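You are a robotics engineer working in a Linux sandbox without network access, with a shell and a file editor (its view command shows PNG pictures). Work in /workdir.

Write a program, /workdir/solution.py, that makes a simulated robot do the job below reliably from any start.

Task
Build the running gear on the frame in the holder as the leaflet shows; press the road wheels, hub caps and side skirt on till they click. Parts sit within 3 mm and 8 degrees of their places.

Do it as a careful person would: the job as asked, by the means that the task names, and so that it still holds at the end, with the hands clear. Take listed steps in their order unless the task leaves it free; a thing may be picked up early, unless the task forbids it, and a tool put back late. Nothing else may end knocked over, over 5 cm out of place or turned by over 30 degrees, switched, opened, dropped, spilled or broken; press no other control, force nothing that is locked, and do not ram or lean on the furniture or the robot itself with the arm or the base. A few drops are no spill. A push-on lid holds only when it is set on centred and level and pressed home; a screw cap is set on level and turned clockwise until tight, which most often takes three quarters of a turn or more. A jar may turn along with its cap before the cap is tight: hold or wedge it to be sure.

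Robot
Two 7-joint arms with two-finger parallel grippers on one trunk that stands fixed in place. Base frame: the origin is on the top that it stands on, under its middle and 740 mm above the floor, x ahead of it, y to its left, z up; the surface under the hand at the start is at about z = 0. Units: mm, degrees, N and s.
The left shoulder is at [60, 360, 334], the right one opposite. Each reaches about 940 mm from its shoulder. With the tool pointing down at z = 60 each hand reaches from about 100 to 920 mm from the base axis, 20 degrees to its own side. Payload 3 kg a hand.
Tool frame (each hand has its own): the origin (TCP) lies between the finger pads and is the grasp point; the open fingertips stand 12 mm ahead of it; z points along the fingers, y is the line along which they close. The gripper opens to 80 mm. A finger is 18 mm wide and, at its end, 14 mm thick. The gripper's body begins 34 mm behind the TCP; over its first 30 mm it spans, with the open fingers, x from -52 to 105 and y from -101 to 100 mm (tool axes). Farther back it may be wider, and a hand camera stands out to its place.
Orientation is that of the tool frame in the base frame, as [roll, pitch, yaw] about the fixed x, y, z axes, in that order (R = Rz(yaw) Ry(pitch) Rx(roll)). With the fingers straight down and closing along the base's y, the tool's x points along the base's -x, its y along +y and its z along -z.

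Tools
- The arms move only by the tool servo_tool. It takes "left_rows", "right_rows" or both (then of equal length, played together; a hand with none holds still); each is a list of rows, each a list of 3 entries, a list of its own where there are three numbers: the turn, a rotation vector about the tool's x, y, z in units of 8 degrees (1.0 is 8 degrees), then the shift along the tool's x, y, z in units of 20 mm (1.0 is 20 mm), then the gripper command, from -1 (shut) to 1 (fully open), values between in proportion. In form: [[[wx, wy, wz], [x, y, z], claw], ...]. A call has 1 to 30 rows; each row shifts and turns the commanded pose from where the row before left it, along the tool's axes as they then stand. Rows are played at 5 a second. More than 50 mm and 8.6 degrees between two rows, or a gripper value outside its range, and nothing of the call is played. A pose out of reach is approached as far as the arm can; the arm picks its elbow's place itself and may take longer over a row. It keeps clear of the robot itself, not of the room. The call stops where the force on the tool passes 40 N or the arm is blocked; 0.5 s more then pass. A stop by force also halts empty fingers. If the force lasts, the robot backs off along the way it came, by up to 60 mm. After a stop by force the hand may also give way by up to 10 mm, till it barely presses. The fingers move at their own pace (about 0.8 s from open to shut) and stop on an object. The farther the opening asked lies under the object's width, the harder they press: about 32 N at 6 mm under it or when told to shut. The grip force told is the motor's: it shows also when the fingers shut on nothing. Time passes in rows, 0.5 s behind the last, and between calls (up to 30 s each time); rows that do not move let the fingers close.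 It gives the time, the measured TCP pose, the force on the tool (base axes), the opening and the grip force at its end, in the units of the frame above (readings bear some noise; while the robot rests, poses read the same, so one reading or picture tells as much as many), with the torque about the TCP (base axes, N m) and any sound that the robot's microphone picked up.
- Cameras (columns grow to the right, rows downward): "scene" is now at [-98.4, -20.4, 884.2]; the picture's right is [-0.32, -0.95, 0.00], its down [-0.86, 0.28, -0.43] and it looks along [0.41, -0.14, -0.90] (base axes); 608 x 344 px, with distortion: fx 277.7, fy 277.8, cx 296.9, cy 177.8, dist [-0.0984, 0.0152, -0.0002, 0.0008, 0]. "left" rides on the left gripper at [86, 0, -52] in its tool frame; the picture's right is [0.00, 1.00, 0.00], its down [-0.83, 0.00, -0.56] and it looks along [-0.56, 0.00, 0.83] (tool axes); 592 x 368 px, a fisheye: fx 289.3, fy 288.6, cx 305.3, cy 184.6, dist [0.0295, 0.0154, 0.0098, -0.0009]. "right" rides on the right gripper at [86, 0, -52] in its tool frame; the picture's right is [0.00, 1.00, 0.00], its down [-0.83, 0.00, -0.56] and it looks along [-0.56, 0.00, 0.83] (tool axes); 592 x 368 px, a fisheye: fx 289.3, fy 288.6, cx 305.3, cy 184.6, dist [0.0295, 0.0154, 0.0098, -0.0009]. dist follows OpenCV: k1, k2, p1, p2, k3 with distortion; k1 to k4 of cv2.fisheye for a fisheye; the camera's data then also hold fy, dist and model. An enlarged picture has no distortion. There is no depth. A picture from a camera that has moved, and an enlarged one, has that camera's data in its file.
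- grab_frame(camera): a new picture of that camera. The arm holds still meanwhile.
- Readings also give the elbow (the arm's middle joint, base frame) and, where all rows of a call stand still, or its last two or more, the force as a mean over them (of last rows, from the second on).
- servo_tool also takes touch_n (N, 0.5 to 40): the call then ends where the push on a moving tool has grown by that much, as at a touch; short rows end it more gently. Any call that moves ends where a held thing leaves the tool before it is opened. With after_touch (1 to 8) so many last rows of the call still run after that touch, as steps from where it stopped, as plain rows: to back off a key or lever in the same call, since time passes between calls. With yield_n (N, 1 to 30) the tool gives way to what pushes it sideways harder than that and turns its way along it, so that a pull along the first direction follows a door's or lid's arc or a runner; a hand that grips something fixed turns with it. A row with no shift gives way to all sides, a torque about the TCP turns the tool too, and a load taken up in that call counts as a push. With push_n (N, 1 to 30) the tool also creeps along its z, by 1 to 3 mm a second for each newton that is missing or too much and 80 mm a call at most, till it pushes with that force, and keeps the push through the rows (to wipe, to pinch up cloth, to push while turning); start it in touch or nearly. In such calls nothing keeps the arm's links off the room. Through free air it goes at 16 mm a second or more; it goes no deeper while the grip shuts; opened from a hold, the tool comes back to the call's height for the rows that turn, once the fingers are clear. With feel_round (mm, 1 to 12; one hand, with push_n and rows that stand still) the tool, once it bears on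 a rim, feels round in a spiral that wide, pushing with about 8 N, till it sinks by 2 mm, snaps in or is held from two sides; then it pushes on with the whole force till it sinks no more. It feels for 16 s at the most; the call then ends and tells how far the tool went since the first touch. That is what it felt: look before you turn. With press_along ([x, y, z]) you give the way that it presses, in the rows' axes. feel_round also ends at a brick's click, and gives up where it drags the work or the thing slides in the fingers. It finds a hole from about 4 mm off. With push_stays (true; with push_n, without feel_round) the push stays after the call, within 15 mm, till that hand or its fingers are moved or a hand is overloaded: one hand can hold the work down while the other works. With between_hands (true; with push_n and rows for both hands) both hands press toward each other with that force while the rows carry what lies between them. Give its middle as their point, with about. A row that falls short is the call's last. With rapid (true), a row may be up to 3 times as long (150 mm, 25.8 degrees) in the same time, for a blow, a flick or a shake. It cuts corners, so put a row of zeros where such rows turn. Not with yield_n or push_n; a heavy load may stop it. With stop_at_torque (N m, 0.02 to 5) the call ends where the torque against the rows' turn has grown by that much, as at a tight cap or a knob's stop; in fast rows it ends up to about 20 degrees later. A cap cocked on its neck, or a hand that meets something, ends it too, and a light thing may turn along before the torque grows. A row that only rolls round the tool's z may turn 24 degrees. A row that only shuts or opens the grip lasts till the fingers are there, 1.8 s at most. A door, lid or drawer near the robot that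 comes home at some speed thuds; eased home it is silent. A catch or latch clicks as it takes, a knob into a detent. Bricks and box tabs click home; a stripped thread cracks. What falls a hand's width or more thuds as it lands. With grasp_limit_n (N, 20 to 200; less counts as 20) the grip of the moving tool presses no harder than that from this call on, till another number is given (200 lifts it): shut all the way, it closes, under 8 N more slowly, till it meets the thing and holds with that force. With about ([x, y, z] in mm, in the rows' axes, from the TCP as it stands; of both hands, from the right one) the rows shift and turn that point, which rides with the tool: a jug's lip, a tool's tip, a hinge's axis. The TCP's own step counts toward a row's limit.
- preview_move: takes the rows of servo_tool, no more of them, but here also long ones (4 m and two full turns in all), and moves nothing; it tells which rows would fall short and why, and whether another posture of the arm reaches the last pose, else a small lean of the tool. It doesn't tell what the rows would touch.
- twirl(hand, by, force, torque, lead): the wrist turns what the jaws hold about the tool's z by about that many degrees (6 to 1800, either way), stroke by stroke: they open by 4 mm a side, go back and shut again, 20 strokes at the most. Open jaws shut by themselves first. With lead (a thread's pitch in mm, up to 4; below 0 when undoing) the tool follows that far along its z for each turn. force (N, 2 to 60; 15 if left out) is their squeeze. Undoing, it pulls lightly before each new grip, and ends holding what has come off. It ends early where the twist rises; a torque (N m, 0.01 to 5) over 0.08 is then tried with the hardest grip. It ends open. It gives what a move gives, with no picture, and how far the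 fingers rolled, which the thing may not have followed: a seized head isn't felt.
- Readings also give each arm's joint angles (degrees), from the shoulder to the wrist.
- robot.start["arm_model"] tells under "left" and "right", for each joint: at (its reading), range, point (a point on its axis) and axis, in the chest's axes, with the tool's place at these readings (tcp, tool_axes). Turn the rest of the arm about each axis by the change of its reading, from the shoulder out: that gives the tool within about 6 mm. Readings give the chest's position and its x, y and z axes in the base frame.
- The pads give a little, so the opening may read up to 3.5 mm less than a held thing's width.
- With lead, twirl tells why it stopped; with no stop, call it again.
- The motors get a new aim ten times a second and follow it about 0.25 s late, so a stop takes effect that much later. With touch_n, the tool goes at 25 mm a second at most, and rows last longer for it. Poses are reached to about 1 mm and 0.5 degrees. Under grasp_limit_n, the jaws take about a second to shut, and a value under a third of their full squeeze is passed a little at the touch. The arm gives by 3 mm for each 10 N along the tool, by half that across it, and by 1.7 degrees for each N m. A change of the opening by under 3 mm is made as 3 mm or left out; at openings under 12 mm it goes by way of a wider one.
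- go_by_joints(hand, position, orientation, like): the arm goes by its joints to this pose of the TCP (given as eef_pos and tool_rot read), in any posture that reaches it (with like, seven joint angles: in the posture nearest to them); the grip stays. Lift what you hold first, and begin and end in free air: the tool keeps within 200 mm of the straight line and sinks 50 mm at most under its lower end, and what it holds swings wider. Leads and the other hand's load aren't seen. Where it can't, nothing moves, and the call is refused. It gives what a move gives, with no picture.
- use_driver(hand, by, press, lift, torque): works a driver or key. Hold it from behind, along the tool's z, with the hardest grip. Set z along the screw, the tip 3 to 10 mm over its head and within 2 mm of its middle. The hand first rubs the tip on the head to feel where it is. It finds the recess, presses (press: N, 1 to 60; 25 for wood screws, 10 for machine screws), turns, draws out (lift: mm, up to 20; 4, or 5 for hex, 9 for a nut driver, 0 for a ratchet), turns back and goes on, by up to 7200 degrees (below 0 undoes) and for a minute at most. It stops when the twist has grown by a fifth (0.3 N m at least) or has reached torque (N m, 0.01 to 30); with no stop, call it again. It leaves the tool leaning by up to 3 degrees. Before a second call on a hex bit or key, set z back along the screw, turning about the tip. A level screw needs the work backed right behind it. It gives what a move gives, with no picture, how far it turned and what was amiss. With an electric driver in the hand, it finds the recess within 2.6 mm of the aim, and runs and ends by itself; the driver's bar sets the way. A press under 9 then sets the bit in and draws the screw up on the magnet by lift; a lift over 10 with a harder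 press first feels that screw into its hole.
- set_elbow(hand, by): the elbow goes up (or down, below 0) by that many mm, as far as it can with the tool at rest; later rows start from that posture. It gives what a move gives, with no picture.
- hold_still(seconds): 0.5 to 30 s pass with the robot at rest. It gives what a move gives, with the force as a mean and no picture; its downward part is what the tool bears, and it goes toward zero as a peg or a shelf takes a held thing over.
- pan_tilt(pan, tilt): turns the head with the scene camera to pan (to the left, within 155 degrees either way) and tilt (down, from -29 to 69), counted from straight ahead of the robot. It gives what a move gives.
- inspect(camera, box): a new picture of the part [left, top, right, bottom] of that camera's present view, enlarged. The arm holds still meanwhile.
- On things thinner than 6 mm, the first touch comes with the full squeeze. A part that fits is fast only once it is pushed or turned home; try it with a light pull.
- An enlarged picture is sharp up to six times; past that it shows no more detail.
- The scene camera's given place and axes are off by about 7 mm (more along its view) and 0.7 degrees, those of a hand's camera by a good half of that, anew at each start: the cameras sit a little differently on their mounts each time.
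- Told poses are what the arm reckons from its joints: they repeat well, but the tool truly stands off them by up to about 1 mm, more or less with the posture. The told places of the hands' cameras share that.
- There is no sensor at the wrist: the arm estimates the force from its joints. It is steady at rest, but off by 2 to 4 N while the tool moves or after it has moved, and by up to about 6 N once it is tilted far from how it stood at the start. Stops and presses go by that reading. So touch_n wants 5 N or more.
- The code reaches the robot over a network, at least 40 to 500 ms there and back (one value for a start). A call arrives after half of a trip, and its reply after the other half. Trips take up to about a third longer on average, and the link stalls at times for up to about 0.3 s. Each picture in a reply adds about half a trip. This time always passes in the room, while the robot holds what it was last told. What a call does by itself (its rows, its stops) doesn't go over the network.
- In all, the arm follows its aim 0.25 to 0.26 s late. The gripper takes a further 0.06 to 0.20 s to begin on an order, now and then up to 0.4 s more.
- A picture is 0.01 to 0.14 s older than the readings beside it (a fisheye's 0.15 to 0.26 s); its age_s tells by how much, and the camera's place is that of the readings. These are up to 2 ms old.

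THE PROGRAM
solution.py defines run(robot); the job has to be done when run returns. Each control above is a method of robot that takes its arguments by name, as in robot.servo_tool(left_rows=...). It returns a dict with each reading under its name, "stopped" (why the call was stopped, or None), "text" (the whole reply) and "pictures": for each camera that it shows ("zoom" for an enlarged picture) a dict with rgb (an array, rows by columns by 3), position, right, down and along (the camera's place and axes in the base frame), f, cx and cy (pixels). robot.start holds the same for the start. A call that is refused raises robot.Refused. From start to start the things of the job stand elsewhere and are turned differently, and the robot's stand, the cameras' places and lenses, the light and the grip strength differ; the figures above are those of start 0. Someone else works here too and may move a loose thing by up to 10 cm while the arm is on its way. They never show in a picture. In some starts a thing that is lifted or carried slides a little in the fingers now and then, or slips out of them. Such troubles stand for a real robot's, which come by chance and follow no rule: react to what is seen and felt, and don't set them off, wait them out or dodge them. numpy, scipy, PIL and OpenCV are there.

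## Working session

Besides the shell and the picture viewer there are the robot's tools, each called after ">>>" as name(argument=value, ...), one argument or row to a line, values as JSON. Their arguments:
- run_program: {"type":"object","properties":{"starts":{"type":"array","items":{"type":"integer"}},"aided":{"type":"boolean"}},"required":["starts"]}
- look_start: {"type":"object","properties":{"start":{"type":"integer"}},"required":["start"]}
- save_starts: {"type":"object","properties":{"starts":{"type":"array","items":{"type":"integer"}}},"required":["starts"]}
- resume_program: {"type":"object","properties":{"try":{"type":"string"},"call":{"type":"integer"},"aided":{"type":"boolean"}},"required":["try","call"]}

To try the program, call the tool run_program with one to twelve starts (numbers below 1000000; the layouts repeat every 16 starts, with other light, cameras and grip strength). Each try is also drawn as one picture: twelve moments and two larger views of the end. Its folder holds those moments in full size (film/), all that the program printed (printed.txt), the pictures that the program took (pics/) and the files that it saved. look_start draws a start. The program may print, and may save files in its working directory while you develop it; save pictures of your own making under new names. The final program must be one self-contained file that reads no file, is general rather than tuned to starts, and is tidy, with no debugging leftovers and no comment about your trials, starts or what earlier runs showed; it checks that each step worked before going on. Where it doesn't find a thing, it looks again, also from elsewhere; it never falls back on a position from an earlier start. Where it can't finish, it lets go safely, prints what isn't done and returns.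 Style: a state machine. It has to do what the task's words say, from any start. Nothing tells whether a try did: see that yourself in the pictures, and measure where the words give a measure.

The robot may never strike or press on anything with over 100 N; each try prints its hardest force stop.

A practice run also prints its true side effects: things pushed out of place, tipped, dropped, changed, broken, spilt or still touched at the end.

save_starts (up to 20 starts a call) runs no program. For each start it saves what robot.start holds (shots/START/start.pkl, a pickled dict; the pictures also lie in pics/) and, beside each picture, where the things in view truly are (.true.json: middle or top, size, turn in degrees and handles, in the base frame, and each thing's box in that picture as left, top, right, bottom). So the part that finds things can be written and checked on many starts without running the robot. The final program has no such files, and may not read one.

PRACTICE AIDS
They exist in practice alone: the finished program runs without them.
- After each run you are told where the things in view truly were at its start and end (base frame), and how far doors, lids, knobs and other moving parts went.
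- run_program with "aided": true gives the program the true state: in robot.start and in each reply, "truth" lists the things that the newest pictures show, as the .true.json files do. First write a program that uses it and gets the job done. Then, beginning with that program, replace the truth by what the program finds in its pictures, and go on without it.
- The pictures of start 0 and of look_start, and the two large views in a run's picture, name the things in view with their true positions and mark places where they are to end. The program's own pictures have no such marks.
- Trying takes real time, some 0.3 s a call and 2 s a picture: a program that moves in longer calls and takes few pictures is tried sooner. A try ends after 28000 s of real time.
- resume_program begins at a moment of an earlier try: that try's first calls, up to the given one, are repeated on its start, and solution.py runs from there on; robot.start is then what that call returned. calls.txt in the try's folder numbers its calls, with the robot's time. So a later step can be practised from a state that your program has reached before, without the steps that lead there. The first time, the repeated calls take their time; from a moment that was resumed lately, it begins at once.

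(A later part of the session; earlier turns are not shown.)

```bash
cd /workdir; cat dev/src/f_job.py
```

```text
# ------------------------------------------------------------------ the job

class State(Enum):
    SURVEY = auto()
    CALIBRATE = auto()
    SEARCH = auto()
    SWEEP = auto()
    HUNT = auto()
    EXAMINE = auto()
    CHOOSE = auto()
    APPROACH = auto()
    DRAG = auto()
    GRASP = auto()
    CARRY = auto()
    ALIGN = auto()
    INSERT = auto()
    PRESS = auto()
    RELEASE = auto()
    CHECK = auto()
    TAMP = auto()
    SET_DOWN = auto()
    RECOVER = auto()
    INSPECT = auto()
    WITHDRAW = auto()
    END = auto()


# How often a state may be entered for one seat before the job is given up.
PATIENCE = {State.SURVEY: 3, State.CALIBRATE: 3, State.SEARCH: 5, State.SWEEP: 2, State.TAMP: 3,
            State.CHOOSE: 45, State.APPROACH: 25, State.ALIGN: 25, State.EXAMINE: 25}
USUAL_PATIENCE = 12

HEAD_AIMS = [(0, 62), (20, 62), (-20, 62)]
CARRY_HEIGHT, LOOK_HEIGHT = 75.0, 150.0


class Job:
    """The state machine. Each state is a method that returns the next state."""

    def __init__(self, robot):
        self.robot, self.arms = robot, [Arm(robot, 'left'), Arm(robot, 'right')]
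        self.table, self.visits = None, Counter()
        self.head_picture, self.frame_picture = None, None
        self.head_mount, self.head_cast = np.zeros(6), np.zeros(2)
        self.first_views = []  # the table as the head saw it before any part was moved
        self.suspects = []     # places where a lost part may lie
        self.plan = None       # what is being done for the present seat
        self.tried = []        # the poses at which a hand has tried to take a part for this seat
        self.fresh = []        # the parts that the working hand has just seen
        self.held = None       # the held part's pose in the hand's frame
        self.clicks_before = 0

    @property
    def seat(self):
        return next((seat for seat in self.table.seats if not seat.is_filled), None)

    @property
    def arm(self):
        return self.plan.arm

    def run(self):
        state = State.SURVEY
        while state is not State.END:
            self.visits[state] += 1
            if self.visits[state] > PATIENCE.get(state, USUAL_PATIENCE):
                state = State.WITHDRAW
            try:
                state = getattr(self, state.name.lower())()
            except self.robot.Refused as refusal:
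                print(f'The robot refused a move: {refusal}')
                state = State.END if state is State.WITHDRAW else State.RECOVER
        self.report()

    def report(self):
        undone = [seat.name for seat in (self.table.seats if self.table else seats_in_order())
                  if not seat.is_filled]
        print('Not done: ' + ', '.join(undone) if undone else 'The running gear is complete.')

    # ---- moves and looks that several states share

    def shape(self, arm):
        """The hand's shape, with that of the part that it holds."""
        shape = hand_shape(arm.opening)
        if self.held is not None and arm is self.arm:
            kind, (x, _, z) = self.plan.part.kind, self.held[:3]
            shape = np.vstack([shape, (x - kind.length / 2, x + kind.length / 2, kind.width / 2, z)])
        return shape

    def way(self, arm, goal, height):
        """Stops that lead up to at least that height, across with an upright hand, and down to the goal."""
        start, over = (at_height(at, max(at[2], height)) for at in (arm.aim, arm.unwound(goal)))
        leave, arrive = (at if arm.strain(pose(*at[:4])) else pose(*at[:4]) for at in (start, over))
        across = route(self.table, arm, leave, arrive, self.shape(arm)) if self.table else []
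        return [start, leave, *across, over, at_height(over, goal[2])]

    def hub(self, arm):
        """A pose in free air over the frame, from which the arm may move by its joints."""
        return pose(self.table.frame[0] - 20, self.table.frame[1], 170, arm.easy_yaw)

    def park(self, arm):
        if not arm.is_parked:
            if self.table:
                arm.go(*self.way(arm, self.hub(arm), CARRY_HEIGHT), rest=0)
            rest = pose(400, 380 * arm.side, 450, arm.easy_yaw)
            arm.is_parked = arm.swing_to(rest) or arm.go(*self.way(arm, rest, rest[2]))

    def untwist(self, arm):
        """Work near its own base winds an arm's shoulder up; this brings the elbow back on top."""
        if arm.is_twisted:
            arm.go(*self.way(arm, self.hub(arm), CARRY_HEIGHT + 25), rest=0)
            arm.swing_to(self.hub(arm))

    def take_turn(self, arm):
        """Gets the other arm out of this one's way."""
        for other in self.arms:
            if other is not arm:
                self.park(other)

    def travel(self, arm, goal, height=CARRY_HEIGHT, **options):
        self.take_turn(arm)
        arm.is_parked = False
        if apart(goal, arm.aim) > 100:
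            self.untwist(arm)
        return arm.go(*self.way(arm, goal, height), **options)

    def head_zoom(self, middle, half_x, half_y):
        """An enlarged picture of that part of the table from the head camera."""
        wide = View(self.head_picture)
        corners = wide.project(middle + np.array(list(product((-half_x, half_x), (-half_y, half_y), [0]))))
        box = np.r_[np.maximum(corners.min(0), 0), np.minimum(corners.max(0), wide.size)]
        return self.robot.inspect(camera='scene', box=box.astype(int).tolist())['pictures']['zoom']

    def look_round(self, arm, place, reach):
        """Notes the loose parts that the hand's camera shows within reach of the place."""
        area = np.repeat(place[:2], 2) + reach * np.array([-1, 1, -1, 1])
        kinds = [kind for kind in self.table.wanted() if kind.is_round or kind is self.seat.kind]
        self.fresh = self.table.note([arm.view()], area, kinds)

    def holds_anything(self):
        return self.held is not None and self.arm.gap > 2

    def still_holds(self):
        """Tells whether the fingers hold the part, and squarely unless it has fallen."""
        part, gap = self.plan.part, self.arm.gap
        return gap > 2 if part.tilt else abs(gap - HANDLING[part.kind].gap) < 2.5

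    def seat_pose(self):
        """The seat's pose as the working arm reckons it."""
        return composed(self.arm.frame, self.seat.place)

    def hand_for(self, at, lift=0.0):
        """The hand's pose that brings the held part upright to a pose, or that far above it."""
        return self.arm.unwound(composed(at + pose(z=lift), inverted(self.held)))

    def hand_over_seat(self, lift):
        place = self.seat_pose()
        if self.seat.kind.is_round:
            place[3] = self.arm.aim[3] + self.held[3]
        return self.hand_for(place, lift)

    def underside(self):
        return composed(self.arm.at, self.held)[2]

    def see_held(self):
        """Measures the part's pose in the fingers, where it may have slid or tipped."""
        arm, kind = self.arm, self.plan.part.kind.in_full()
        view = arm.close_view() if kind.is_round else arm.view()

        def in_hand(values):
            return composed(values * (1, 1, 1, 0, 1, 0), pose(yaw=values[3]))

        guess, spread = pose(*self.held[:4]), (5, 2, 1.5, 3, 1.5 if kind.is_round else 6, 0)
        fits = [fit_thing(view, kind, guess + pose(pitch=pitch), spread, span,
                          None if kind.is_round else [0], lambda values: composed(arm.at, in_hand(values)))
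                for pitch, span in ((0, 3), (0, 10), (6, 5), (-6, 5))]
        values, support, _ = max(fits, key=lambda fit: fit[1] - abs(fit[0][4]) / 100)
        if kind.is_round:
            values[3] = guess[3]
        if support > 0.45:
            self.held = in_hand(values)
        return support > 0.45

    def head_view(self):
        """The frame as the head sees it, with both hands out of the way."""
        for arm in self.arms:
            self.park(arm)
        return View(self.head_zoom(self.table.frame[:3], 90, 200), self.head_mount, self.head_cast)

    def table_views(self):
        """The whole table as the head sees it, with both hands out of the way."""
        for arm in self.arms:
            self.park(arm)
        return [View(self.head_zoom(np.array([360, self.table.frame[1] + y, 0]), 280, 250),
                     self.head_mount, self.head_cast) for y in (350, 0, -350)]

    # ---- the states

    def survey(self):
        """Finds the frame and the leaflet with the head camera."""
        for arm in self.arms:
            arm.rise_to(max(arm.aim[2], 350), rest=0)
            self.park(arm)
        pan, tilt = HEAD_AIMS[self.visits[State.SURVEY] - 1]
        self.robot.pan_tilt(pan=pan, tilt=tilt)
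        self.head_picture = self.robot.grab_frame(camera='scene')['pictures']['scene']
        for place in likely_places(View(self.head_picture), FRAME, (150, 700, -500, 500), 0, 3):
            self.frame_picture = self.head_zoom(place[:3] + (40, 0, 0), 200, 360)
            view = View(self.frame_picture)
            frame, support, _ = fit_thing(view, FRAME, place, (30, 30, 15, 5, 0, 0), 12)
            if support > 0.6:
                self.head_cast = colour_cast(view, frame)
                self.table = Table(at_height(frame, 0), self.arms)
                self.find_leaflet(View(self.frame_picture, cast=self.head_cast))
                return State.CALIBRATE
        return State.SURVEY

    def find_leaflet(self, view):
        x, y = self.table.frame[:2]
        found = find([view], LEAFLET, (x + 60, x + 330, y - 380, y + 380), lambda at: 0, 2)
        self.table.leaflet = found[0] if found else self.table.leaflet

    def calibrate(self):
        """Measures the bare frame with each hand's camera, and all cameras by the frame."""
        for arm in self.arms:
            if arm.frame is not None:
                continue
            pictures, arm.opening = [], 80.0
            for x, y, z, turn in ((10, 0, 150, 0), (-11, 100, 90, 1), (-11, -70, 90, 1)):
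                place = pose(*(self.table.frame[:2] + (x, y * arm.side)), z, turn * arm.easy_yaw)
                self.travel(arm, place, rest=2)
                pictures.append(arm.picture())
            frame, mount, cast, support = calibrate(
                pictures, self.table.frame, (30, 30, 0.5, 3, 0, 0), (5, 5, 8, 0.5, 0.5, 0.5))
            if support < 0.8:
                return State.SURVEY
            arm.frame, arm.mount, arm.cast = frame, mount, cast
        self.table.frame = np.mean([arm.frame for arm in self.arms], 0)
        _, self.head_mount, self.head_cast, _ = calibrate(
            [self.frame_picture], self.table.frame, np.zeros(6), (5, 5, 8, 0.7, 0.7, 0.7))
        self.find_leaflet(View(self.frame_picture, self.head_mount, self.head_cast))
        return State.SEARCH

    def search(self):
        """Finds the trays and all loose parts with the head camera."""
        table, views = self.table, self.table_views()
        self.first_views = self.first_views or views
        table.trays = find(views, TRAY, table.area(), lambda at: MAT_TOP, 2) or table.trays
        table.loose, self.fresh = [part for part in table.loose if part.is_examined], []
        table.note(views, table.area(), table.wanted())
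        return State.CHOOSE if any(part.kind is self.seat.kind for part in table.loose) else State.SWEEP

    def sweep(self):
        """Looks over the table with the hands' cameras for a part that the head doesn't see."""
        for arm in self.arms:
            for x, y in ((-60, 40), (-30, 250), (60, 420)):
                place = pose(self.table.frame[0] + x, self.table.frame[1] + y * arm.side, 200)
                for yaw in (arm.easy_yaw, 2 * arm.easy_yaw):
                    if arm.may_take(place + pose(yaw=yaw)):
                        self.travel(arm, place + pose(yaw=yaw), 200, rest=2)
                        self.look_round(arm, place, 300)
                    if any(part.kind is self.seat.kind for part in self.fresh):
                        return State.CHOOSE
        return State.HUNT

    def hunt(self):
        """Looks for a part that has fallen, by what has changed on the table."""
        table, kind = self.table, self.seat.kind
        balls = [(part.at[:3] + (0, 0, z), kind.width / 2 + 5)
                 for part in table.known() if part.kind is kind for z in (0, kind.height)]
        change = Change(self.table_views(), self.first_views, balls)
        self.suspects = [lowered(change, kind, place, table.floor(place))
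                         for place in likely_places(change, FALLEN[kind], table.area(), MAT_TOP, 3)]
        if self.plan and self.plan.part.kind is kind:
            self.suspects.append(self.plan.part.at * (1, 1, 1, 1, 0, 0))
        return State.EXAMINE

    def examine(self):
        """Looks at a suspect place from several sides, to see whether and how the part lies there."""
        if not self.suspects:
            return State.SEARCH
        table, kind, place = self.table, self.seat.kind, self.suspects.pop(0)
        arm, looks = max(((arm, looks_at(table, arm, kind, place)) for arm in self.arms),
                         key=lambda choice: (len(choice[1]), -apart(place, choice[0].base)))
        arm.opening, self.fresh, views = 80.0, [], []
        for look in looks:
            self.travel(arm, look, look[2], rest=2)
            middle = to_local(arm.at, place[:3] + (0, 0, kind.height / 2))
            views.append(arm.close_view(middle, (200, 150)) if kind.is_round else arm.view())
        part = find_fallen(views, kind, place) if len(views) > 1 else None
        if part is None or any(np.linalg.norm((part.at - other.at)[:3]) < 6 for other in table.known()
                               if other.kind.is_round == kind.is_round):
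            return State.EXAMINE
        table.loose.append(part)
        return State.CHOOSE

    def look_pose(self, plan):
        height = CARRY_HEIGHT if plan.part.kind.is_round else LOOK_HEIGHT
        return at_height(plan.hand(plan.part.at), max(height, plan.part.top() + 40))

    def is_over(self, plan):
        """Tells whether the hand stands over the plan's part and has just seen it."""
        look, hand = self.look_pose(plan), plan.arm.aim
        return plan.part in self.fresh and apart(look, hand) < 40 and abs(look[3] - hand[3]) < 35

    def cost(self, plan):
        """A fallen part comes first, a plan that is under way is kept, and a grip that failed is changed."""
        start = plan.start()
        repeats = sum(arm is plan.arm and (np.abs(start - at) < (20, 20, 20, 25, 10, 10)).all()
                      for arm, at in self.tried)
        is_stray = plan.part.is_examined or self.table.is_at_frame(plan.part.at)
        return plan.cost() - 8 * self.is_over(plan) - 100 * is_stray + 10 * repeats

    def choose(self):
        """Picks a part, an arm and a grip for the next seat."""
        if self.seat is None:
            return State.INSPECT
        for part in self.table.loose:
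            if self.plan and part.kind is self.seat.kind and not part.tilt and apart(part.at, self.seat_pose()) < 4:
                self.table.loose.remove(part)
                return State.TAMP
        if self.plan and not self.fresh:
            self.untwist(self.arm)
        for plan in plans_for(self.table, self.arms, self.seat, self.cost):
            arm, look = plan.arm, self.look_pose(plan)
            self.take_turn(arm)
            end = plan.hand(plan.goal)
            stops = [*self.way(arm, look, look[2]), plan.start(), look, at_height(end, look[2]), end]
            if arm.reaches(*stops):
                self.plan = plan
                return self.taking_state() if self.is_over(plan) else State.APPROACH
        return State.SEARCH

    def taking_state(self):
        return State.DRAG if self.plan.purpose is Purpose.DRAG else State.GRASP

    def approach(self):
        """Goes over the part and looks where it lies now."""
        plan, look = self.plan, self.look_pose(self.plan)
        self.arm.opening = plan.opening
        if not self.travel(self.arm, look, look[2], rest=2):
            self.tried.append((self.arm, plan.start()))
        if plan.part.is_examined:
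            return self.taking_state()
        self.table.loose.remove(plan.part)
        self.look_round(self.arm, plan.part.at, 130 if plan.part.kind.is_round else 260)
        return State.CHOOSE

    def come_down(self, hand, top):
        """Goes to just above a part's top and then feels its way down to the pose."""
        arm = self.arm
        above = at_height(hand, top + FINGERTIP + 5)
        arm.opening, self.fresh = self.plan.opening, []
        arrived = arm.go(at_height(hand, arm.aim[2]), at_height(above, above[2] + 15), rest=0)
        if arrived and not arm.touches_twice(above[2], pace=5):
            arm.settle(above, (0.5, 0.5, 3, 1, 1, 1))
            arm.touches_twice(hand[2] + max(0.0, arm.aim[2] - arm.at[2]))

    def drag(self):
        arm, plan, part = self.arm, self.plan, self.plan.part
        start, end = plan.start(), plan.hand(plan.goal)
        self.come_down(start - pose(z=5), part.top())
        if abs(arm.at[2] - start[2]) < 3:
            arm.press(8, at_height(arm.aim + 1.05 * (end - start), arm.aim[2]), rest=1)
            part.at, part.is_examined = plan.goal, False
        arm.rise_to(CARRY_HEIGHT, rest=0)
        return State.CHOOSE

    def grasp(self):
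        arm, part, start = self.arm, self.plan.part, self.plan.start()
        self.tried.append((arm, start))
        self.come_down(start, part.top())
        if arm.at[2] > start[2] + (4 if part.is_examined else 2.5):
            return State.RECOVER
        arm.grip(0)
        if not self.still_holds():
            return State.RECOVER
        self.table.loose.remove(part)
        self.held = inverted(self.plan.grip + pose(z=arm.at[2] - start[2] + abs(self.plan.lean) / 4))
        return State.CARRY

    def carry(self):
        arm, plan, kind = self.arm, self.plan, self.plan.part.kind
        height = CARRY_HEIGHT + (25 if plan.part.is_examined else 0 if kind.is_round else 8)
        end = at_height(plan.hand(plan.goal), height)
        if plan.purpose is Purpose.SEAT and kind.is_round:
            end[2:4] = self.seat.entry + 10 - self.held[2], self.roomiest_yaw(plan.hand(plan.goal))
        elif plan.purpose is Purpose.SEAT:
            end[0] += HANDLING[kind].aside
        arrived = self.travel(arm, end, height, rest=2)
        if not self.still_holds():
            return State.RECOVER
        return State.ALIGN if arrived and plan.purpose is Purpose.SEAT else State.SET_DOWN

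    def roomiest_yaw(self, hand):
        shape, obstacles = hand_shape(self.seat.kind.width + 8), self.table.obstacles()
        above_plate = obstacles[(obstacles[:, 2] > 20) & (np.hypot(*(obstacles[:, :2] - hand[:2]).T) > 17)]
        return hand[3] + max((0, 8, -8, 16, -16), key=lambda turn: min(
            4, clearance(shape, hand + pose(yaw=turn), above_plate)))

    def align(self):
        """Brings the held part over its seat, by where it is seen to sit in the fingers."""
        arm, seat = self.arm, self.seat
        if not self.see_held() or np.abs(self.held[4:]).max() > 10:
            return State.SET_DOWN
        hover = self.hand_over_seat(seat.entry + 2 - seat.place[2])
        if not seat.kind.is_round:
            arm.go(at_height(hover, arm.aim[2]), hover + pose(z=15), pace=20, rest=0)
        arm.go(at_height(hover, arm.aim[2]), hover, pace=5, rest=0)
        arm.settle(hover, (0.25, 0.25, 1.2, 2 if seat.kind.is_round else 0.1, 0.5, 0.5))
        return State.INSERT if self.still_holds() else State.RECOVER

    def insert(self):
        """Lowers the part onto its pins, and feels for them if it bears on top."""
        arm, seat = self.arm, self.seat
        self.clicks_before = arm.clicks
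        arm.touch_down(self.hand_over_seat(0)[2], force=9, pace=2)
        if self.underside() > seat.place[2] + 3.2:
            arm.press(10, feel_round=3)
        if not self.still_holds():
            return State.RECOVER
        if self.underside() < seat.place[2] + 3.2 or arm.clicks > self.clicks_before:
            return State.PRESS
        arm.rise_to(seat.entry + 12 - self.held[2], pace=10, rest=0)
        return State.CARRY if self.visits[State.INSERT] % 3 else State.SET_DOWN

    def press(self):
        self.arm.press(self.seat.force)
        return State.RELEASE

    def let_go(self, height):
        self.arm.grip(self.plan.part.kind.width + 8)
        self.held = None
        self.arm.go(at_height(self.arm.aim, self.arm.aim[2] + 25), pace=12, rest=0)
        self.arm.rise_to(height, rest=2)

    def release(self):
        self.let_go(CARRY_HEIGHT + 10)
        return State.CHECK

    def check(self):
        """Looks whether the part is on its seat; one that should click has to have been heard to."""
        arm, seat = self.arm, self.seat
        if not (seat.kind.is_round and shows_seated(arm.view(), arm.frame, seat)
                or shows_seated(self.head_view(), self.table.frame, seat)):
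            return State.RECOVER
        if arm.clicks - self.clicks_before < seat.clicks and self.visits[State.TAMP] < 2:
            return State.TAMP
        seat.is_filled = True
        self.visits, self.tried = Counter(), []
        return State.CHOOSE

    def tamp(self):
        """Presses a part that hasn't clicked with the shut fingertips."""
        arm, seat, place = self.arm, self.seat, self.seat_pose()
        arm.grip(0)
        for x, y in HANDLING[seat.kind].spots:
            spot = pose(*to_base(place, (x, y, seat.kind.height + FINGERTIP)), arm.easy_yaw)
            self.travel(arm, spot + pose(z=9), rest=0)
            arm.touch_down(spot[2] - 3)
            arm.press(seat.force)
        arm.rise_to(CARRY_HEIGHT, rest=0)
        arm.opening = seat.kind.width + 16
        arm.rise_to(CARRY_HEIGHT + 10, rest=2)
        return State.CHECK

    def set_down(self):
        """Lays the held part down: where the plan wants it, where it lay, or on a free place."""
        arm, plan, table = self.arm, self.plan, self.table
        part, obstacles = plan.part, table.obstacles()
        places = [plan.goal] * (plan.purpose is Purpose.STAGE) + [part.at] * (not table.is_at_frame(part.at))
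        places += [*free_places(table, part, lane_shifts(table, part), [0, 90, -90, 180], obstacles), part.at]
        opening = part.kind.width + 8
        for at in places:
            hand = self.hand_for(at)
            in_reach = arm.may_take(hand) and arm.strain(hand) < arm.strain(plan.start()) + 5
            if in_reach and clearance(hand_shape(opening), hand, obstacles) > 5:
                break
        arrived = self.travel(arm, hand + pose(z=15), CARRY_HEIGHT + 25, rest=0)
        if not self.holds_anything():
            return State.RECOVER
        if not (arm.touch_down(hand[2] - 12, force=6) and self.underside() < at[2] + 18 or arrived):
            return State.SET_DOWN
        arm.rise_to(arm.at[2], rest=0)
        lies_as_planned = plan.purpose is Purpose.STAGE and not part.tilt and self.still_holds()
        self.let_go(CARRY_HEIGHT)
        plan.part = Part(part.kind, at)
        if not lies_as_planned:
            return State.HUNT
        table.loose.append(plan.part)
        return State.CHOOSE

    def recover(self):
        """Opens, draws back and looks afresh, after a miss, a knock or a slip."""
        if self.plan is None or self.seat is None:
            return State.WITHDRAW
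        arm, part = self.arm, self.plan.part
        if self.holds_anything():
            return State.SET_DOWN
        self.held, was_missed = None, part in self.table.loose
        if was_missed:
            self.table.loose.remove(part)
        arm.grip(max(self.plan.opening, min(arm.gap + 6, 80)))
        arm.rise_to(LOOK_HEIGHT, rest=2)
        if was_missed and not part.is_examined:
            self.look_round(arm, arm.at, 260)
            if any(other.kind is part.kind for other in self.fresh):
                return State.CHOOSE
        return State.HUNT

    def inspect(self):
        """Looks the finished work over; the caps and the skirt hide some of it."""
        view = self.head_view()
        for seat in self.table.seats:
            seat.is_filled = seat.kind in (IDLER, SPROCKET, TRACK) or shows_seated(view, self.table.frame, seat)
        return State.WITHDRAW

    def withdraw(self):
        for _ in range(3):
            if self.holds_anything():
                self.set_down()
        for arm in self.arms:
            self.park(arm)
        return State.END


def run(robot):
    Job(robot).run()
```

```bash
cd /workdir; cat dev/src/e_table.py; cat dev/src/d_arm.py
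```

```text
# ------------------------------------------------------------------ the table

@dataclass(eq=False)
class Seat:
    """A place on the frame.

    The part meets it with its underside at the height `entry`, and goes home with that many
    clicks under the force.
    """
    name: str
    kind: Kind
    place: np.ndarray
    entry: float
    force: float
    clicks: int
    is_filled: bool = False


def seats_in_order():
    wheels = sorted(enumerate(WHEEL_PINS[::-1], 1), key=lambda item: (item[1][1] < 0, abs(item[1][1])))
    return [
        *(Seat(f'road wheel {number}', WHEEL, pose(*pin, 15), WHEEL_PIN_TOP, 25, 1)
          for number, pin in wheels),
        Seat('sprocket', SPROCKET, pose(*SPROCKET_PIN, 15), END_PIN_TOP, 8, 0),
        Seat('idler', IDLER, pose(*IDLER_PIN, 15), END_PIN_TOP, 8, 0),
        Seat('front hub cap', CAP, pose(*IDLER_PIN, 31.5), END_PIN_TOP, 16, 1),
        Seat('rear hub cap', CAP, pose(*SPROCKET_PIN, 31.5), END_PIN_TOP, 16, 1),
        Seat('track', TRACK, pose(-6, 0, 14), 42, 8, 0),
        Seat('side skirt', SKIRT, pose(20, 0, 33), POST_TOP, 25, 1),
    ]


def shows_seated(view, frame, seat):
    kind, place = seat.kind.in_full(), composed(frame, seat.place)
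    at, support, _ = fit_thing(view, kind, place, (1.5, 1.5, 0.7, 1, 0, 0), 3, None if kind.is_round else [0])
    return support > 0.55 * kind.least and apart(at, place) < 3


# Obstacles are rows (x, y, top): points with all that lies below them taken as solid.

def obstacle_of(part):
    return to_base(part.at, raised(np.vstack([part.kind.outline, np.zeros(4)]), part.top() - part.at[2]))


HOLDER = np.vstack([
    raised(rectangle(50.3, 178, 4), 8), raised(rectangle(12, 200, 5), 10),
    raised(rectangle(42.7, 170.6, 4), PLATE_TOP + 0.5),
    *(raised(circle(3, pin, 8), WHEEL_PIN_TOP) for pin in WHEEL_PINS),
    *(raised(circle(4, pin, 8), END_PIN_TOP) for pin in (IDLER_PIN, SPROCKET_PIN)),
    *(raised(circle(6, post, 16), POST_TOP) for post in POSTS),
])

LEAFLET_FACE = np.array([(-30 + LEAFLET_LEAN * z, y, z) for y in np.linspace(-215, 215, 30)
                         for z in (*range(0, 90, 3), *range(90, LEAFLET_TOP + 10, 10))])

WALLS = np.vstack([raised(segment(*ends, 15), z) for z in (40, 100, 170, 250, 400)
                   for ends in (((360, 700), (360, -650)), ((360, -650), (-300, -650)))])

HEAD_POLE = np.vstack([raised(rectangle(65, 35, 6), 40),
                       *(raised(rectangle(35, 35, 6), z) for z in (120, 250, 900))])


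def robot_body(arms):
    bases = np.vstack([circle(100, arm.base) for arm in arms])
    return np.vstack([HEAD_POLE, *(raised(bases, z) for z in (60, 120, 250, 400))])


class Table:
    """What is known of the things on the table."""

    def __init__(self, frame, arms):
        self.frame, self.seats, self.robot_body = frame, seats_in_order(), robot_body(arms)
        self.leaflet, self.trays, self.loose = None, [], []

    def area(self):
        return 70, self.frame[0] + 320, self.frame[1] - 640, self.frame[1] + 600

    def floor(self, at):
        """The height of what a part lies on there."""
        def lies_on(kind, place):
            return (np.abs(to_local(place, at[:3])[:2]) < (kind.width / 2, kind.length / 2)).all()

        if lies_on(FRAME, self.frame):
            return PLATE_TOP
        return TRAY_FLOOR if any(lies_on(TRAY, tray) for tray in self.trays) else MAT_TOP

    def is_at_frame(self, at):
        return (np.abs(to_local(self.frame, at[:3])[:2]) < (70, 200)).all()

    def wanted(self):
        return Counter(seat.kind for seat in self.seats if not seat.is_filled)

    def note(self, views, area, kinds):
        """Records the loose parts of these kinds that the views show, and returns them."""
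        seen = [Part(kind, at) for kind in kinds
                for at in find(views, kind, area, self.floor, self.wanted()[kind] + 2)
                if self.may_lie(kind, at)]
        for part in seen:
            only_one = sum(seat.kind is part.kind for seat in self.seats) == 1
            self.loose = [other for other in self.loose if other in seen
                          or not (apart(other.at, part.at) < 12 or only_one and other.kind is part.kind)]
            if not (only_one and any(other.kind is part.kind for other in self.loose)):
                self.loose.append(part)
        return [part for part in seen if part in self.loose]

    def known(self):
        """All parts whose places are known, built in or loose."""
        return [Part(seat.kind, composed(self.frame, seat.place))
                for seat in self.seats if seat.is_filled] + self.loose

    def may_lie(self, kind, at):
        """Rules out parts that are built in or closely examined, and those that the leaflet pictures."""
        if self.leaflet is not None:
            x, y, _ = to_local(self.leaflet, at[:3])
            if x > -30 and abs(y) < 270:
                return False
        return all(apart(at, part.at) > 14 for part in self.known()
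                   if part.kind is kind and (part.is_examined or part not in self.loose))

    def obstacles(self, but=None):
        points = [self.robot_body, WALLS + self.frame[:3], to_base(self.frame, HOLDER)]
        points += [obstacle_of(Part(TRAY, tray)) for tray in self.trays]
        points += [obstacle_of(part) for part in self.known() if part is not but]
        if self.leaflet is not None:
            points.append(to_base(self.leaflet, LEAFLET_FACE))
        return np.vstack(points)


# Shapes are rows (x0, x1, half width, bottom): boxes that are open toward the top.

def hand_shape(opening):
    return np.array([(-9, 9, opening / 2 + 14, -FINGERTIP), (-10.5, 10.5, opening / 2 + 26, 7),
                     (-35, 35, 93, 34), (-35, 35, 101, 44), (-105, 52, 25, 34)])


def clearance(shape, at, obstacles):
    """The room that the shape has at that pose, up to 30 mm; below 0 where it collides."""
    reach = np.abs(shape[:, :3]).max() + 70 + 2 * abs(at[4])
    near = obstacles[(np.abs(obstacles[:, :2] - at[:2]) < reach).all(1)]
    if abs(at[4]) > 15:
        near = np.vstack([near[near[:, 2] > depth] - (0, 0, depth) for depth in (0, 12, 24)])
    x, y, z = to_local(at, near).T[..., None]
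    x0, x1, half_width, bottom = shape.T
    room = np.maximum(np.maximum(x0 - x, x - x1), np.maximum(np.abs(y) - half_width, bottom - z))
    return room.min(initial=30.0)


def route(table, arm, start, goal, shape):
    """Stops from one raised pose to another: straight, or by way of a lane along the frame."""
    obstacles, z = table.obstacles(), max(min(start[2], 200), min(goal[2], 200))
    routes = [[goal]]
    for x in table.frame[0] + np.array([50, 20, -10, -35, -60]):
        leave, arrive = pose(x, start[1], z, *start[3:]), pose(x, goal[1], z, *goal[3:])
        turn = [pose(x, table.frame[1], z, *at[3:]) for at in (start, goal)]
        routes += [[leave, goal], [arrive, goal], [leave, arrive, goal], [leave, *turn, arrive, goal]]

    def legs(stops):
        return zip([start] + stops, stops)

    def room(stops):
        poses = [at for here, there in legs(stops) for at in np.linspace(
            here, there, int(np.linalg.norm((there - here) * (1, 1, 1, 3, 0, 0)) / 15) + 2)]
        strain = max(map(arm.strain, poses)) - max(arm.strain(start), arm.strain(goal))
        return min(enough, *(clearance(shape, at, obstacles) for at in poses)) - strain / 8

    enough = min(12.0, clearance(shape, start, obstacles), clearance(shape, goal, obstacles))
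    routes.sort(key=lambda stops: sum(apart(*leg) + 10 for leg in legs(stops)))
    return next((stops for stops in routes if room(stops) > enough - 0.5), None) or max(routes, key=room)


# ------------------------------------------------------------------ planning

@dataclass(frozen=True)
class Handling:
    """How a kind is held: the TCP's height over its underside and the gap that it leaves.

    A long part is held off its middle by one of the offsets, so that the camera sees an end.
    It is looked at in the fingers that far `aside` from its seat, where it stands out. One that
    doesn't click is pressed again at the spots.
    """
    height: float
    gap: float
    offsets: tuple = (0,)
    aside: float = 0
    spots: tuple = ((0, 0),)


HANDLING = {
    WHEEL: Handling(14.5, 30.8), IDLER: Handling(14.5, 27), SPROCKET: Handling(14.5, 26.8),
    CAP: Handling(14.5, 13.9), TRACK: Handling(14.5, 52.8, (56, 48, 40, 30), aside=-120),
    SKIRT: Handling(13.5, 33, (15, 8, 25), spots=((3, 72), (3, -72))),
}
LEAST_ROOM = 2.5

# How far the hand may pitch and roll with its fingertips on the table.
PITCHES, ROLL = np.array([-32, -20, -12, 0, 12, 20, 32, 48]), 25
TIPS_BACK = 113  # a part that is let go with more tilt than this falls on its top


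class Purpose(Enum):
    SEAT = auto()
    STAGE = auto()
    DRAG = auto()


@dataclass(eq=False)
class Plan:
    """An arm takes a part at `grip`, a pose in the part's frame, and brings it to the goal.

    The hand may lean sideways by a few degrees while it takes the part, to gain room.
    A fallen part still has the plan's tilt at the goal.
    """
    purpose: Purpose
    arm: Arm
    part: Part
    grip: np.ndarray
    lean: float
    opening: float
    room: float
    goal: np.ndarray = None
    tilt: float = 0.0

    def hand(self, at):
        return self.arm.unwound(composed(at, self.grip))

    def start(self):
        return leaning(self.hand(self.part.at), self.lean)

    def ending_at(self, place):
        """The plan that lays the part on the place, as nearly upright as the hand can tip it."""
        kind, fallen = self.part.kind, rotation(pose(pitch=self.part.tilt))
        yaw, limits = (self.grip[3], PITCHES[[0, -1]] - self.grip[4]) if kind.is_round else (0, (-ROLL, ROLL))
        x, _, z = fallen[:, 2] @ rotation(pose(yaw=yaw))
        turn = composed(pose(yaw=yaw, pitch=np.clip(-np.degrees(np.arctan2(x, z)), *limits)), pose(yaw=-yaw))
        tilt = np.degrees(np.arccos(np.clip(rotation(turn)[2] @ fallen[:, 2], -1, 1)))
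        if tilt > TIPS_BACK:
            turn, tilt = pose(), abs(self.part.tilt)
        middle = composed(place, turn + pose(z=kind.rise(tilt)))
        return replace(self, goal=composed(middle, pose(z=-kind.height / 2)), tilt=tilt)

    def may_end(self, obstacles):
        hand = self.hand(self.goal)
        return self.arm.may_take(hand) and clearance(hand_shape(self.opening), hand, obstacles) > 6

    def cost(self):
        start, kind, arm = self.start(), self.part.kind, self.arm
        offset = HANDLING[kind].offsets[0] * (self.purpose is Purpose.SEAT)
        return (4 * max(0, 6 - self.room) - self.room / 10 + 3 * (self.opening < kind.width + 12) + abs(self.lean)
                + abs(np.hypot(*self.grip[:2]) - offset) / 5 + abs(start[3] - arm.easy_yaw) / 15
                + (apart(start, arm.base) + apart(start, self.goal)) / 60 + 2 * arm.is_parked
                + (arm.strain(start) + arm.strain(self.hand(self.goal))) / 2
                + 5 * (self.purpose is not Purpose.SEAT) + abs(self.grip[4]) / 4 + min(self.tilt, 140) / 2 + self.grip[2] / 4)


def leaning(hand, lean):
    return hand + pose(z=abs(lean) / 4, roll=lean)


def grasps(purpose, arms, part, offsets, obstacles, pitches=(0,)):
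    """The ways to take the part that leave the hand some room."""
    kind, rise = part.kind, part.kind.rise(part.tilt)
    yaws, leans = (range(0, 360, 15), [0]) if kind.is_round else ((-90, 90), (0, 4, -4))
    lowest = HANDLING[kind].height - FINGERTIP + kind.height / 2 - rise
    spare = max(0, rise - 9 if kind.is_round else 2 * rise - 8) * part.is_examined
    heights, least_room = {lowest, lowest + spare}, 0 if part.is_examined else LEAST_ROOM
    for yaw, offset, lean, pitch, height in product(yaws, offsets, leans, pitches, heights):
        tips = pose(-offset, 0, height + abs(pitch) / 9, pitch=pitch)
        grip = composed(pose(yaw=yaw), composed(tips, pose(z=FINGERTIP)))
        hand = leaning(composed(part.at, grip), lean)
        takers = [arm for arm in arms if arm.may_take(hand)]
        for opening in kind.width + np.array([16, 10, 6]) if takers else ():
            room = clearance(hand_shape(opening), hand, obstacles)
            if room > least_room:
                yield from (Plan(purpose, arm, part, grip, lean, opening, room) for arm in takers)
            if room > 6:
                break


def seating_plans(table, arms, part, seat, obstacles):
    """Plans that bring the part straight to its seat, with the hand at its easy yaw there."""
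    place = composed(table.frame, seat.place)
    for plan in grasps(Purpose.SEAT, arms, part, HANDLING[part.kind].offsets, obstacles):
        plan.goal = pose(*place[:3], plan.arm.easy_yaw - plan.grip[3]) if part.kind.is_round else place
        if abs(plan.hand(plan.goal)[3] - plan.arm.easy_yaw) < 45:
            yield plan


def free_places(table, part, shifts, turns, obstacles):
    """Poses off the frame where the part would lie clear of other things, the nearest first."""
    kind = part.kind
    shape = np.array([(-kind.width / 2, kind.width / 2, kind.length / 2, -1)])
    changes = sorted(product(shifts, turns), key=lambda change: np.hypot(*change[0]) + abs(change[1]))
    for (x, y), turn in changes:
        at = pose(part.at[0] + x, part.at[1] + y, 0, part.at[3] + turn)
        at[2] = table.floor(at)
        if not table.is_at_frame(at) and clearance(shape, at, obstacles) > 8:
            yield at


def lane_shifts(table, part):
    """Shifts that bring a part to the lane between the robot and the frame."""
    return [table.frame[:2] - part.at[:2] + shift
            for shift in product(range(-190, -100, 20), range(-60, 61, 30))]


def table_shifts(table, part):
    """Shifts that bring a part to places all round the frame."""
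    return [table.frame[:2] - part.at[:2] + shift
            for shift in product(range(-250, 280, 25), range(-525, 526, 25))]


def bench(arm, places, pitches, obstacles):
    """The first of the places, with a yaw, where the arm may hold its hand upright and at these pitches."""
    def suits(hand):
        return not arm.strain(hand) and arm.may_take(hand) and clearance(hand_shape(48), hand, obstacles) > 5

    tips = [composed(pose(z=4, pitch=by), pose(z=FINGERTIP)) for by in {0, *pitches}]
    choices = product(range(len(places)), (0, 45, -45, 90, -90, 135, -135, 180))
    for rank, turn in sorted(choices, key=lambda choice: choice[0] + abs(choice[1])):
        at = pose(*places[rank][:3], arm.easy_yaw + turn)
        if all(suits(composed(at, tip)) for tip in tips):
            return at
    return None


def fetching_plans(table, arms, part, obstacles):
    """Plans that take a small part with a pitched hand, and stand it up within easy reach."""
    roomy = np.array([(-45, 45, 45, 14), (-25, 25, 25, 1)])
    places = [at for at in free_places(table, part, table_shifts(table, part), [0], obstacles)
              if clearance(roomy, at, obstacles) > 0]
    bench_for = cache(lambda arm, *pitches: bench(arm, places, pitches, obstacles))
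    for plan in grasps(Purpose.STAGE, arms, part, [0], obstacles, PITCHES):
        trial = plan.ending_at(pose())
        needed = trial.hand(trial.goal)[4]
        pitch = min(PITCHES[PITCHES * np.sign(needed) > abs(needed) - 1], key=abs, default=0)
        at = bench_for(plan.arm, pitch, PITCHES[-1] if trial.tilt > TIPS_BACK else 0)
        if at is not None:
            yield plan.ending_at(at - pose(yaw=plan.grip[3]))


def looks_at(table, arm, kind, place):
    """Up to three poses from which the arm's camera sees the place from different sides."""
    def suits(look):
        return arm.strain(look) < 15 and arm.may_take(look) and clearance(hand_shape(80), look, obstacles) > 8

    obstacles, looks = table.obstacles(), []
    for turn in (0, 60, -60, 120, -120, 180):
        over = arm.unwound(pose(*place[:2], 100 if kind.is_round else 190, arm.easy_yaw + turn))
        looks += islice(filter(suits, (composed(over, pose(x)) for x in (0, -40, 40, -80, -120))), 1)
    return sorted(looks[:3], key=lambda look: look[3])


def staging_plans(table, arms, part, seat, obstacles):
    """Plans that lay a long part down again where it can be taken as its seat needs it."""
    offsets = np.linspace(-0.3, 0.3, 7) * part.kind.length
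    plans = list(grasps(Purpose.STAGE, arms, part, offsets, obstacles))
    turns = wrapped(table.frame[3] - part.at[3] + np.array([0, 25, -25, 155, -155]))
    for at in free_places(table, part, lane_shifts(table, part), turns, obstacles) if plans else ():
        onward = seating_plans(table, arms, Part(part.kind, at), seat, obstacles)
        if any(plan.room > 12 and plan.arm.winding(plan.start())[0] < 190 for plan in onward):
            fitting = [plan for plan in (plan.ending_at(at) for plan in plans) if plan.may_end(obstacles)]
            if fitting:
                return fitting
    return []


def dragging_plans(table, arms, part, obstacles):
    """Plans that slide a flat part by two fingertips on its top to where the hand has more room."""
    def room(at):
        plans = grasps(Purpose.SEAT, arms, Part(part.kind, at), HANDLING[part.kind].offsets[:1], obstacles)
        return min(9, max((plan.room for plan in plans), default=0)) - apart(at, part.at) / 100

    shifts = [(x, 0) for x in range(-70, 70, 2)]
    skew = wrapped(table.frame[3] - part.at[3], 180)
    goal = max(free_places(table, part, shifts, [skew], obstacles), key=room, default=part.at)
    if room(part.at) > 3.5 or room(goal) < LEAST_ROOM:
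        return
    for arm, yaw, x in product(arms, (0, 180), (0, -8)):
        grip = composed(pose(yaw=yaw), pose(x, 0, part.kind.height + FINGERTIP))
        hand = composed(part.at, grip)
        hand_room = clearance(hand_shape(80), hand, obstacles)
        if arm.may_take(hand) and hand_room > LEAST_ROOM:
            yield Plan(Purpose.DRAG, arm, part, grip, 0, 80.0, hand_room, goal)


def plans_for(table, arms, seat, cost=Plan.cost):
    """Plans toward filling the seat, the best first."""
    def best(plans):
        ranked = sorted(plans, key=cost)
        return ranked[:3] + [plan for plan in ranked[3:] if plan.arm is not ranked[0].arm][:3] + ranked[3:99:8]

    parts = [(part, table.obstacles(but=part)) for part in table.loose if part.kind is seat.kind]
    direct = []
    for part, obstacles in parts:
        plans = [] if part.tilt else list(seating_plans(table, arms, part, seat, obstacles))
        if part.kind.is_round and all(plan.arm.strain(plan.start()) for plan in plans):
            plans += fetching_plans(table, arms, part, obstacles)
        direct += plans
    yield from best(direct)
    for part, obstacles in parts:
        if part.kind is SKIRT and not part.tilt:
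            yield from best(dragging_plans(table, arms, part, obstacles))
        if part.kind.is_round:
            yield from best(fetching_plans(table, arms, part, obstacles))
        else:
            yield from best(staging_plans(table, arms, part, seat, obstacles))


# ------------------------------------------------------------------ the arms

TOOL_DOWN = np.diag([-1.0, 1.0, -1.0])
FINGERTIP = 12.0
GIVE = 0.33  # mm that the arm yields along the tool for each N

# Where the wrist moves freely: its distance from its own base, and the least from the other's.
WRIST = (0, 0, 207)
EASY_REACH, BERTH = (300, 788), 178


class Arm:
    """One arm. In its hand's frame z is up, the fingers close along y, and the camera is at -x."""

    def __init__(self, robot, name):
        self.robot, self.name = robot, name
        self.side = 1 if name == 'left' else -1
        shoulder = robot.start['arm_model'][name]['point'][0]
        self.base = np.add(robot.start['chest position'], shoulder)[:2]
        self.aim = pose()
        self.read(robot.start)
        self.aim, self.first_at, self.opening = self.at.copy(), self.at, min(self.gap, 80.0)
        self.mount, self.cast, self.frame = np.zeros(6), np.zeros(2), None
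        self.easy_yaw, self.is_parked, self.clicks = -90 * self.side, False, 0

    def winding(self, at):
        """How far the hand is turned inward from pointing away from the arm's base."""
        azimuth = np.degrees(np.arctan2(at[1] - self.base[1], at[0] - self.base[0]))
        return wrapped(self.side * (azimuth - at[3]) - 45) + 45, azimuth

    def unwound(self, at):
        """The same pose, with the yaw that the wrist gets to without passing its stop."""
        winding, azimuth = self.winding(at)
        return pose(*at[:3], azimuth - self.side * winding, *at[4:])

    def may_take(self, at):
        """The wrist may not lean far out to the arm's own side: the elbow would follow, to the wall."""
        winding, azimuth = self.winding(at)
        outward = self.side * to_local(pose(*at[:3], azimuth), to_base(at, WRIST))[1]
        return self.strain(at) < 35 and -112 < winding < 204 and outward < 75

    def strain(self, at):
        """How far the hand's pose takes the wrist out of its easy reach."""
        wrist = to_base(at, WRIST)
        own, other = apart(wrist, self.base), apart(wrist, self.base * (1, -1))
        return max(0, EASY_REACH[0] - own, own - EASY_REACH[1], BERTH - other)

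    def read(self, reply):
        tool = Rotation.from_euler('xyz', reply[self.name + '_tool_rot'], degrees=True)
        self.at = pose_of(reply[self.name + '_eef_pos'], tool.as_matrix() @ TOOL_DOWN, self.aim[3])
        self.gap, self.was_stopped = reply[self.name + '_finger_gap'], bool(reply.get('stopped'))
        self.is_twisted = abs(reply[self.name + '_joint angles'][2]) > 50

    def rows(self, stops, pace, swing):
        """Rows that lead from the present aim through the stops in straight lines."""
        rows, here = [], self.aim
        for stop in stops:
            way = stop - here
            count = max(1, np.linalg.norm(way[:3]) / pace, np.linalg.norm(way[3:]) / swing)
            for step in np.linspace(here, stop, int(np.ceil(count)) + 1)[1:]:
                axes = rotation(here) @ TOOL_DOWN
                turn = Rotation.from_matrix(axes.T @ rotation(step) @ TOOL_DOWN)
                rows.append([(turn.as_rotvec(degrees=True) / 8).tolist(),
                             ((step - here)[:3] @ axes / 20).tolist(), self.opening / 40 - 1])
                here = step
        return rows

    def play(self, rows, **options):
        for first in range(0, len(rows), 30):
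            reply = self.robot.servo_tool(**{self.name + '_rows': rows[first:first + 30]}, **options)
            self.clicks += 'snap' in str(reply.get('heard'))
            if reply['stopped']:
                break
        return reply

    def go(self, *stops, pace=45.0, swing=8.0, rest=1, **options):
        """Moves through the stops, and tells whether the hand got to the last."""
        moving = np.ptp([self.aim, *stops], axis=0) > 1e-6
        reply = self.play(self.rows([*stops] + [stops[-1]] * rest, pace, swing), **options)
        self.aim = stops[-1].copy()
        self.read(reply)
        astray = np.abs(self.at - self.aim) > (3, 3, 6, 1, 1, 1)
        if reply['stopped']:
            astray |= moving
        self.aim[astray] = self.at[astray]
        return not (reply['stopped'] or astray.any())

    def swing_to(self, goal):
        """Goes to a pose in free air by the joints, into the posture with the elbow on top."""
        winding, azimuth = self.winding(goal)
        tool = Rotation.from_matrix(rotation(goal) @ TOOL_DOWN).as_euler('xyz', degrees=True)
        try:
            reply = self.robot.go_by_joints(
                hand=self.name, position=goal[:3].tolist(), orientation=tool.tolist(),
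                like=[-self.side * azimuth, 0, 0, 140, 0, 45, -winding])
        except self.robot.Refused:
            return False
        self.aim = self.unwound(goal)
        self.read(reply)
        if reply['stopped']:
            self.aim = self.at.copy()
        return not reply['stopped']

    def rise_to(self, z, **options):
        return self.go(at_height(self.aim, z), **options)

    def touch_down(self, z, force=7.0, pace=3.0):
        """Goes down to z or until it touches something, and tells whether it did touch."""
        self.rise_to(z, pace=pace, rest=0, touch_n=force)
        return self.was_stopped

    def touches_twice(self, z, **options):
        """As touch_down, but the joints' friction is not taken for a touch, as it doesn't come again."""
        return self.touch_down(z, **options) and (self.at[2] < z + 2.5 or self.touch_down(z, **options))

    def settle(self, goal, tolerance):
        """Steers the hand to where it reads the goal; its joints stick by about a millimetre."""
        for _ in range(5):
            miss = goal - self.at
            if (np.abs(miss) <= tolerance).all():
                break
            self.go(self.aim + miss * (np.abs(miss) > np.divide(tolerance, 2)))

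    def press(self, force, *stops, rest=8, **options):
        """Pushes down with a force, through any stops, and then takes the push off again."""
        end = stops[-1] if stops else self.aim
        reply = self.play(self.rows([*stops] + [end] * rest, 4.0, 1.0), push_n=force, **options)
        self.aim = end.copy()
        self.read(reply)
        if self.was_stopped:
            self.aim = self.at.copy()
        else:
            self.aim[2] = self.at[2] - GIVE * max(0.0, reply[self.name + '_force'][2])
            self.rise_to(self.at[2], pace=3.0, rest=0)

    def grip(self, opening):
        self.opening = opening
        self.read(self.play(self.rows([self.aim], 1.0, 1.0)))

    def reaches(self, *stops):
        rows = self.rows(stops, 200.0, 45.0)
        return 'every row is in reach' in self.robot.preview_move(**{self.name + '_rows': rows})['text']

    def picture(self):
        return self.robot.grab_frame(camera=self.name)['pictures'][self.name]

    def view(self):
        return View(self.picture(), self.mount, self.cast)

    def close_view(self, point=(0, 0, 0), size=(180, 130)):
        """An enlarged view round a point in the hand's frame."""
        wide = View(self.robot.start['pictures'][self.name], self.mount)
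        middle = wide.project(to_base(self.first_at, point))
        corner = np.clip(middle - np.divide(size, 2) + (0, 5), 0, wide.size - size).astype(int)
        picture = self.robot.inspect(camera=self.name, box=[*corner.tolist(), *(corner + size).tolist()])
        return View(picture['pictures']['zoom'], self.mount, self.cast)
```

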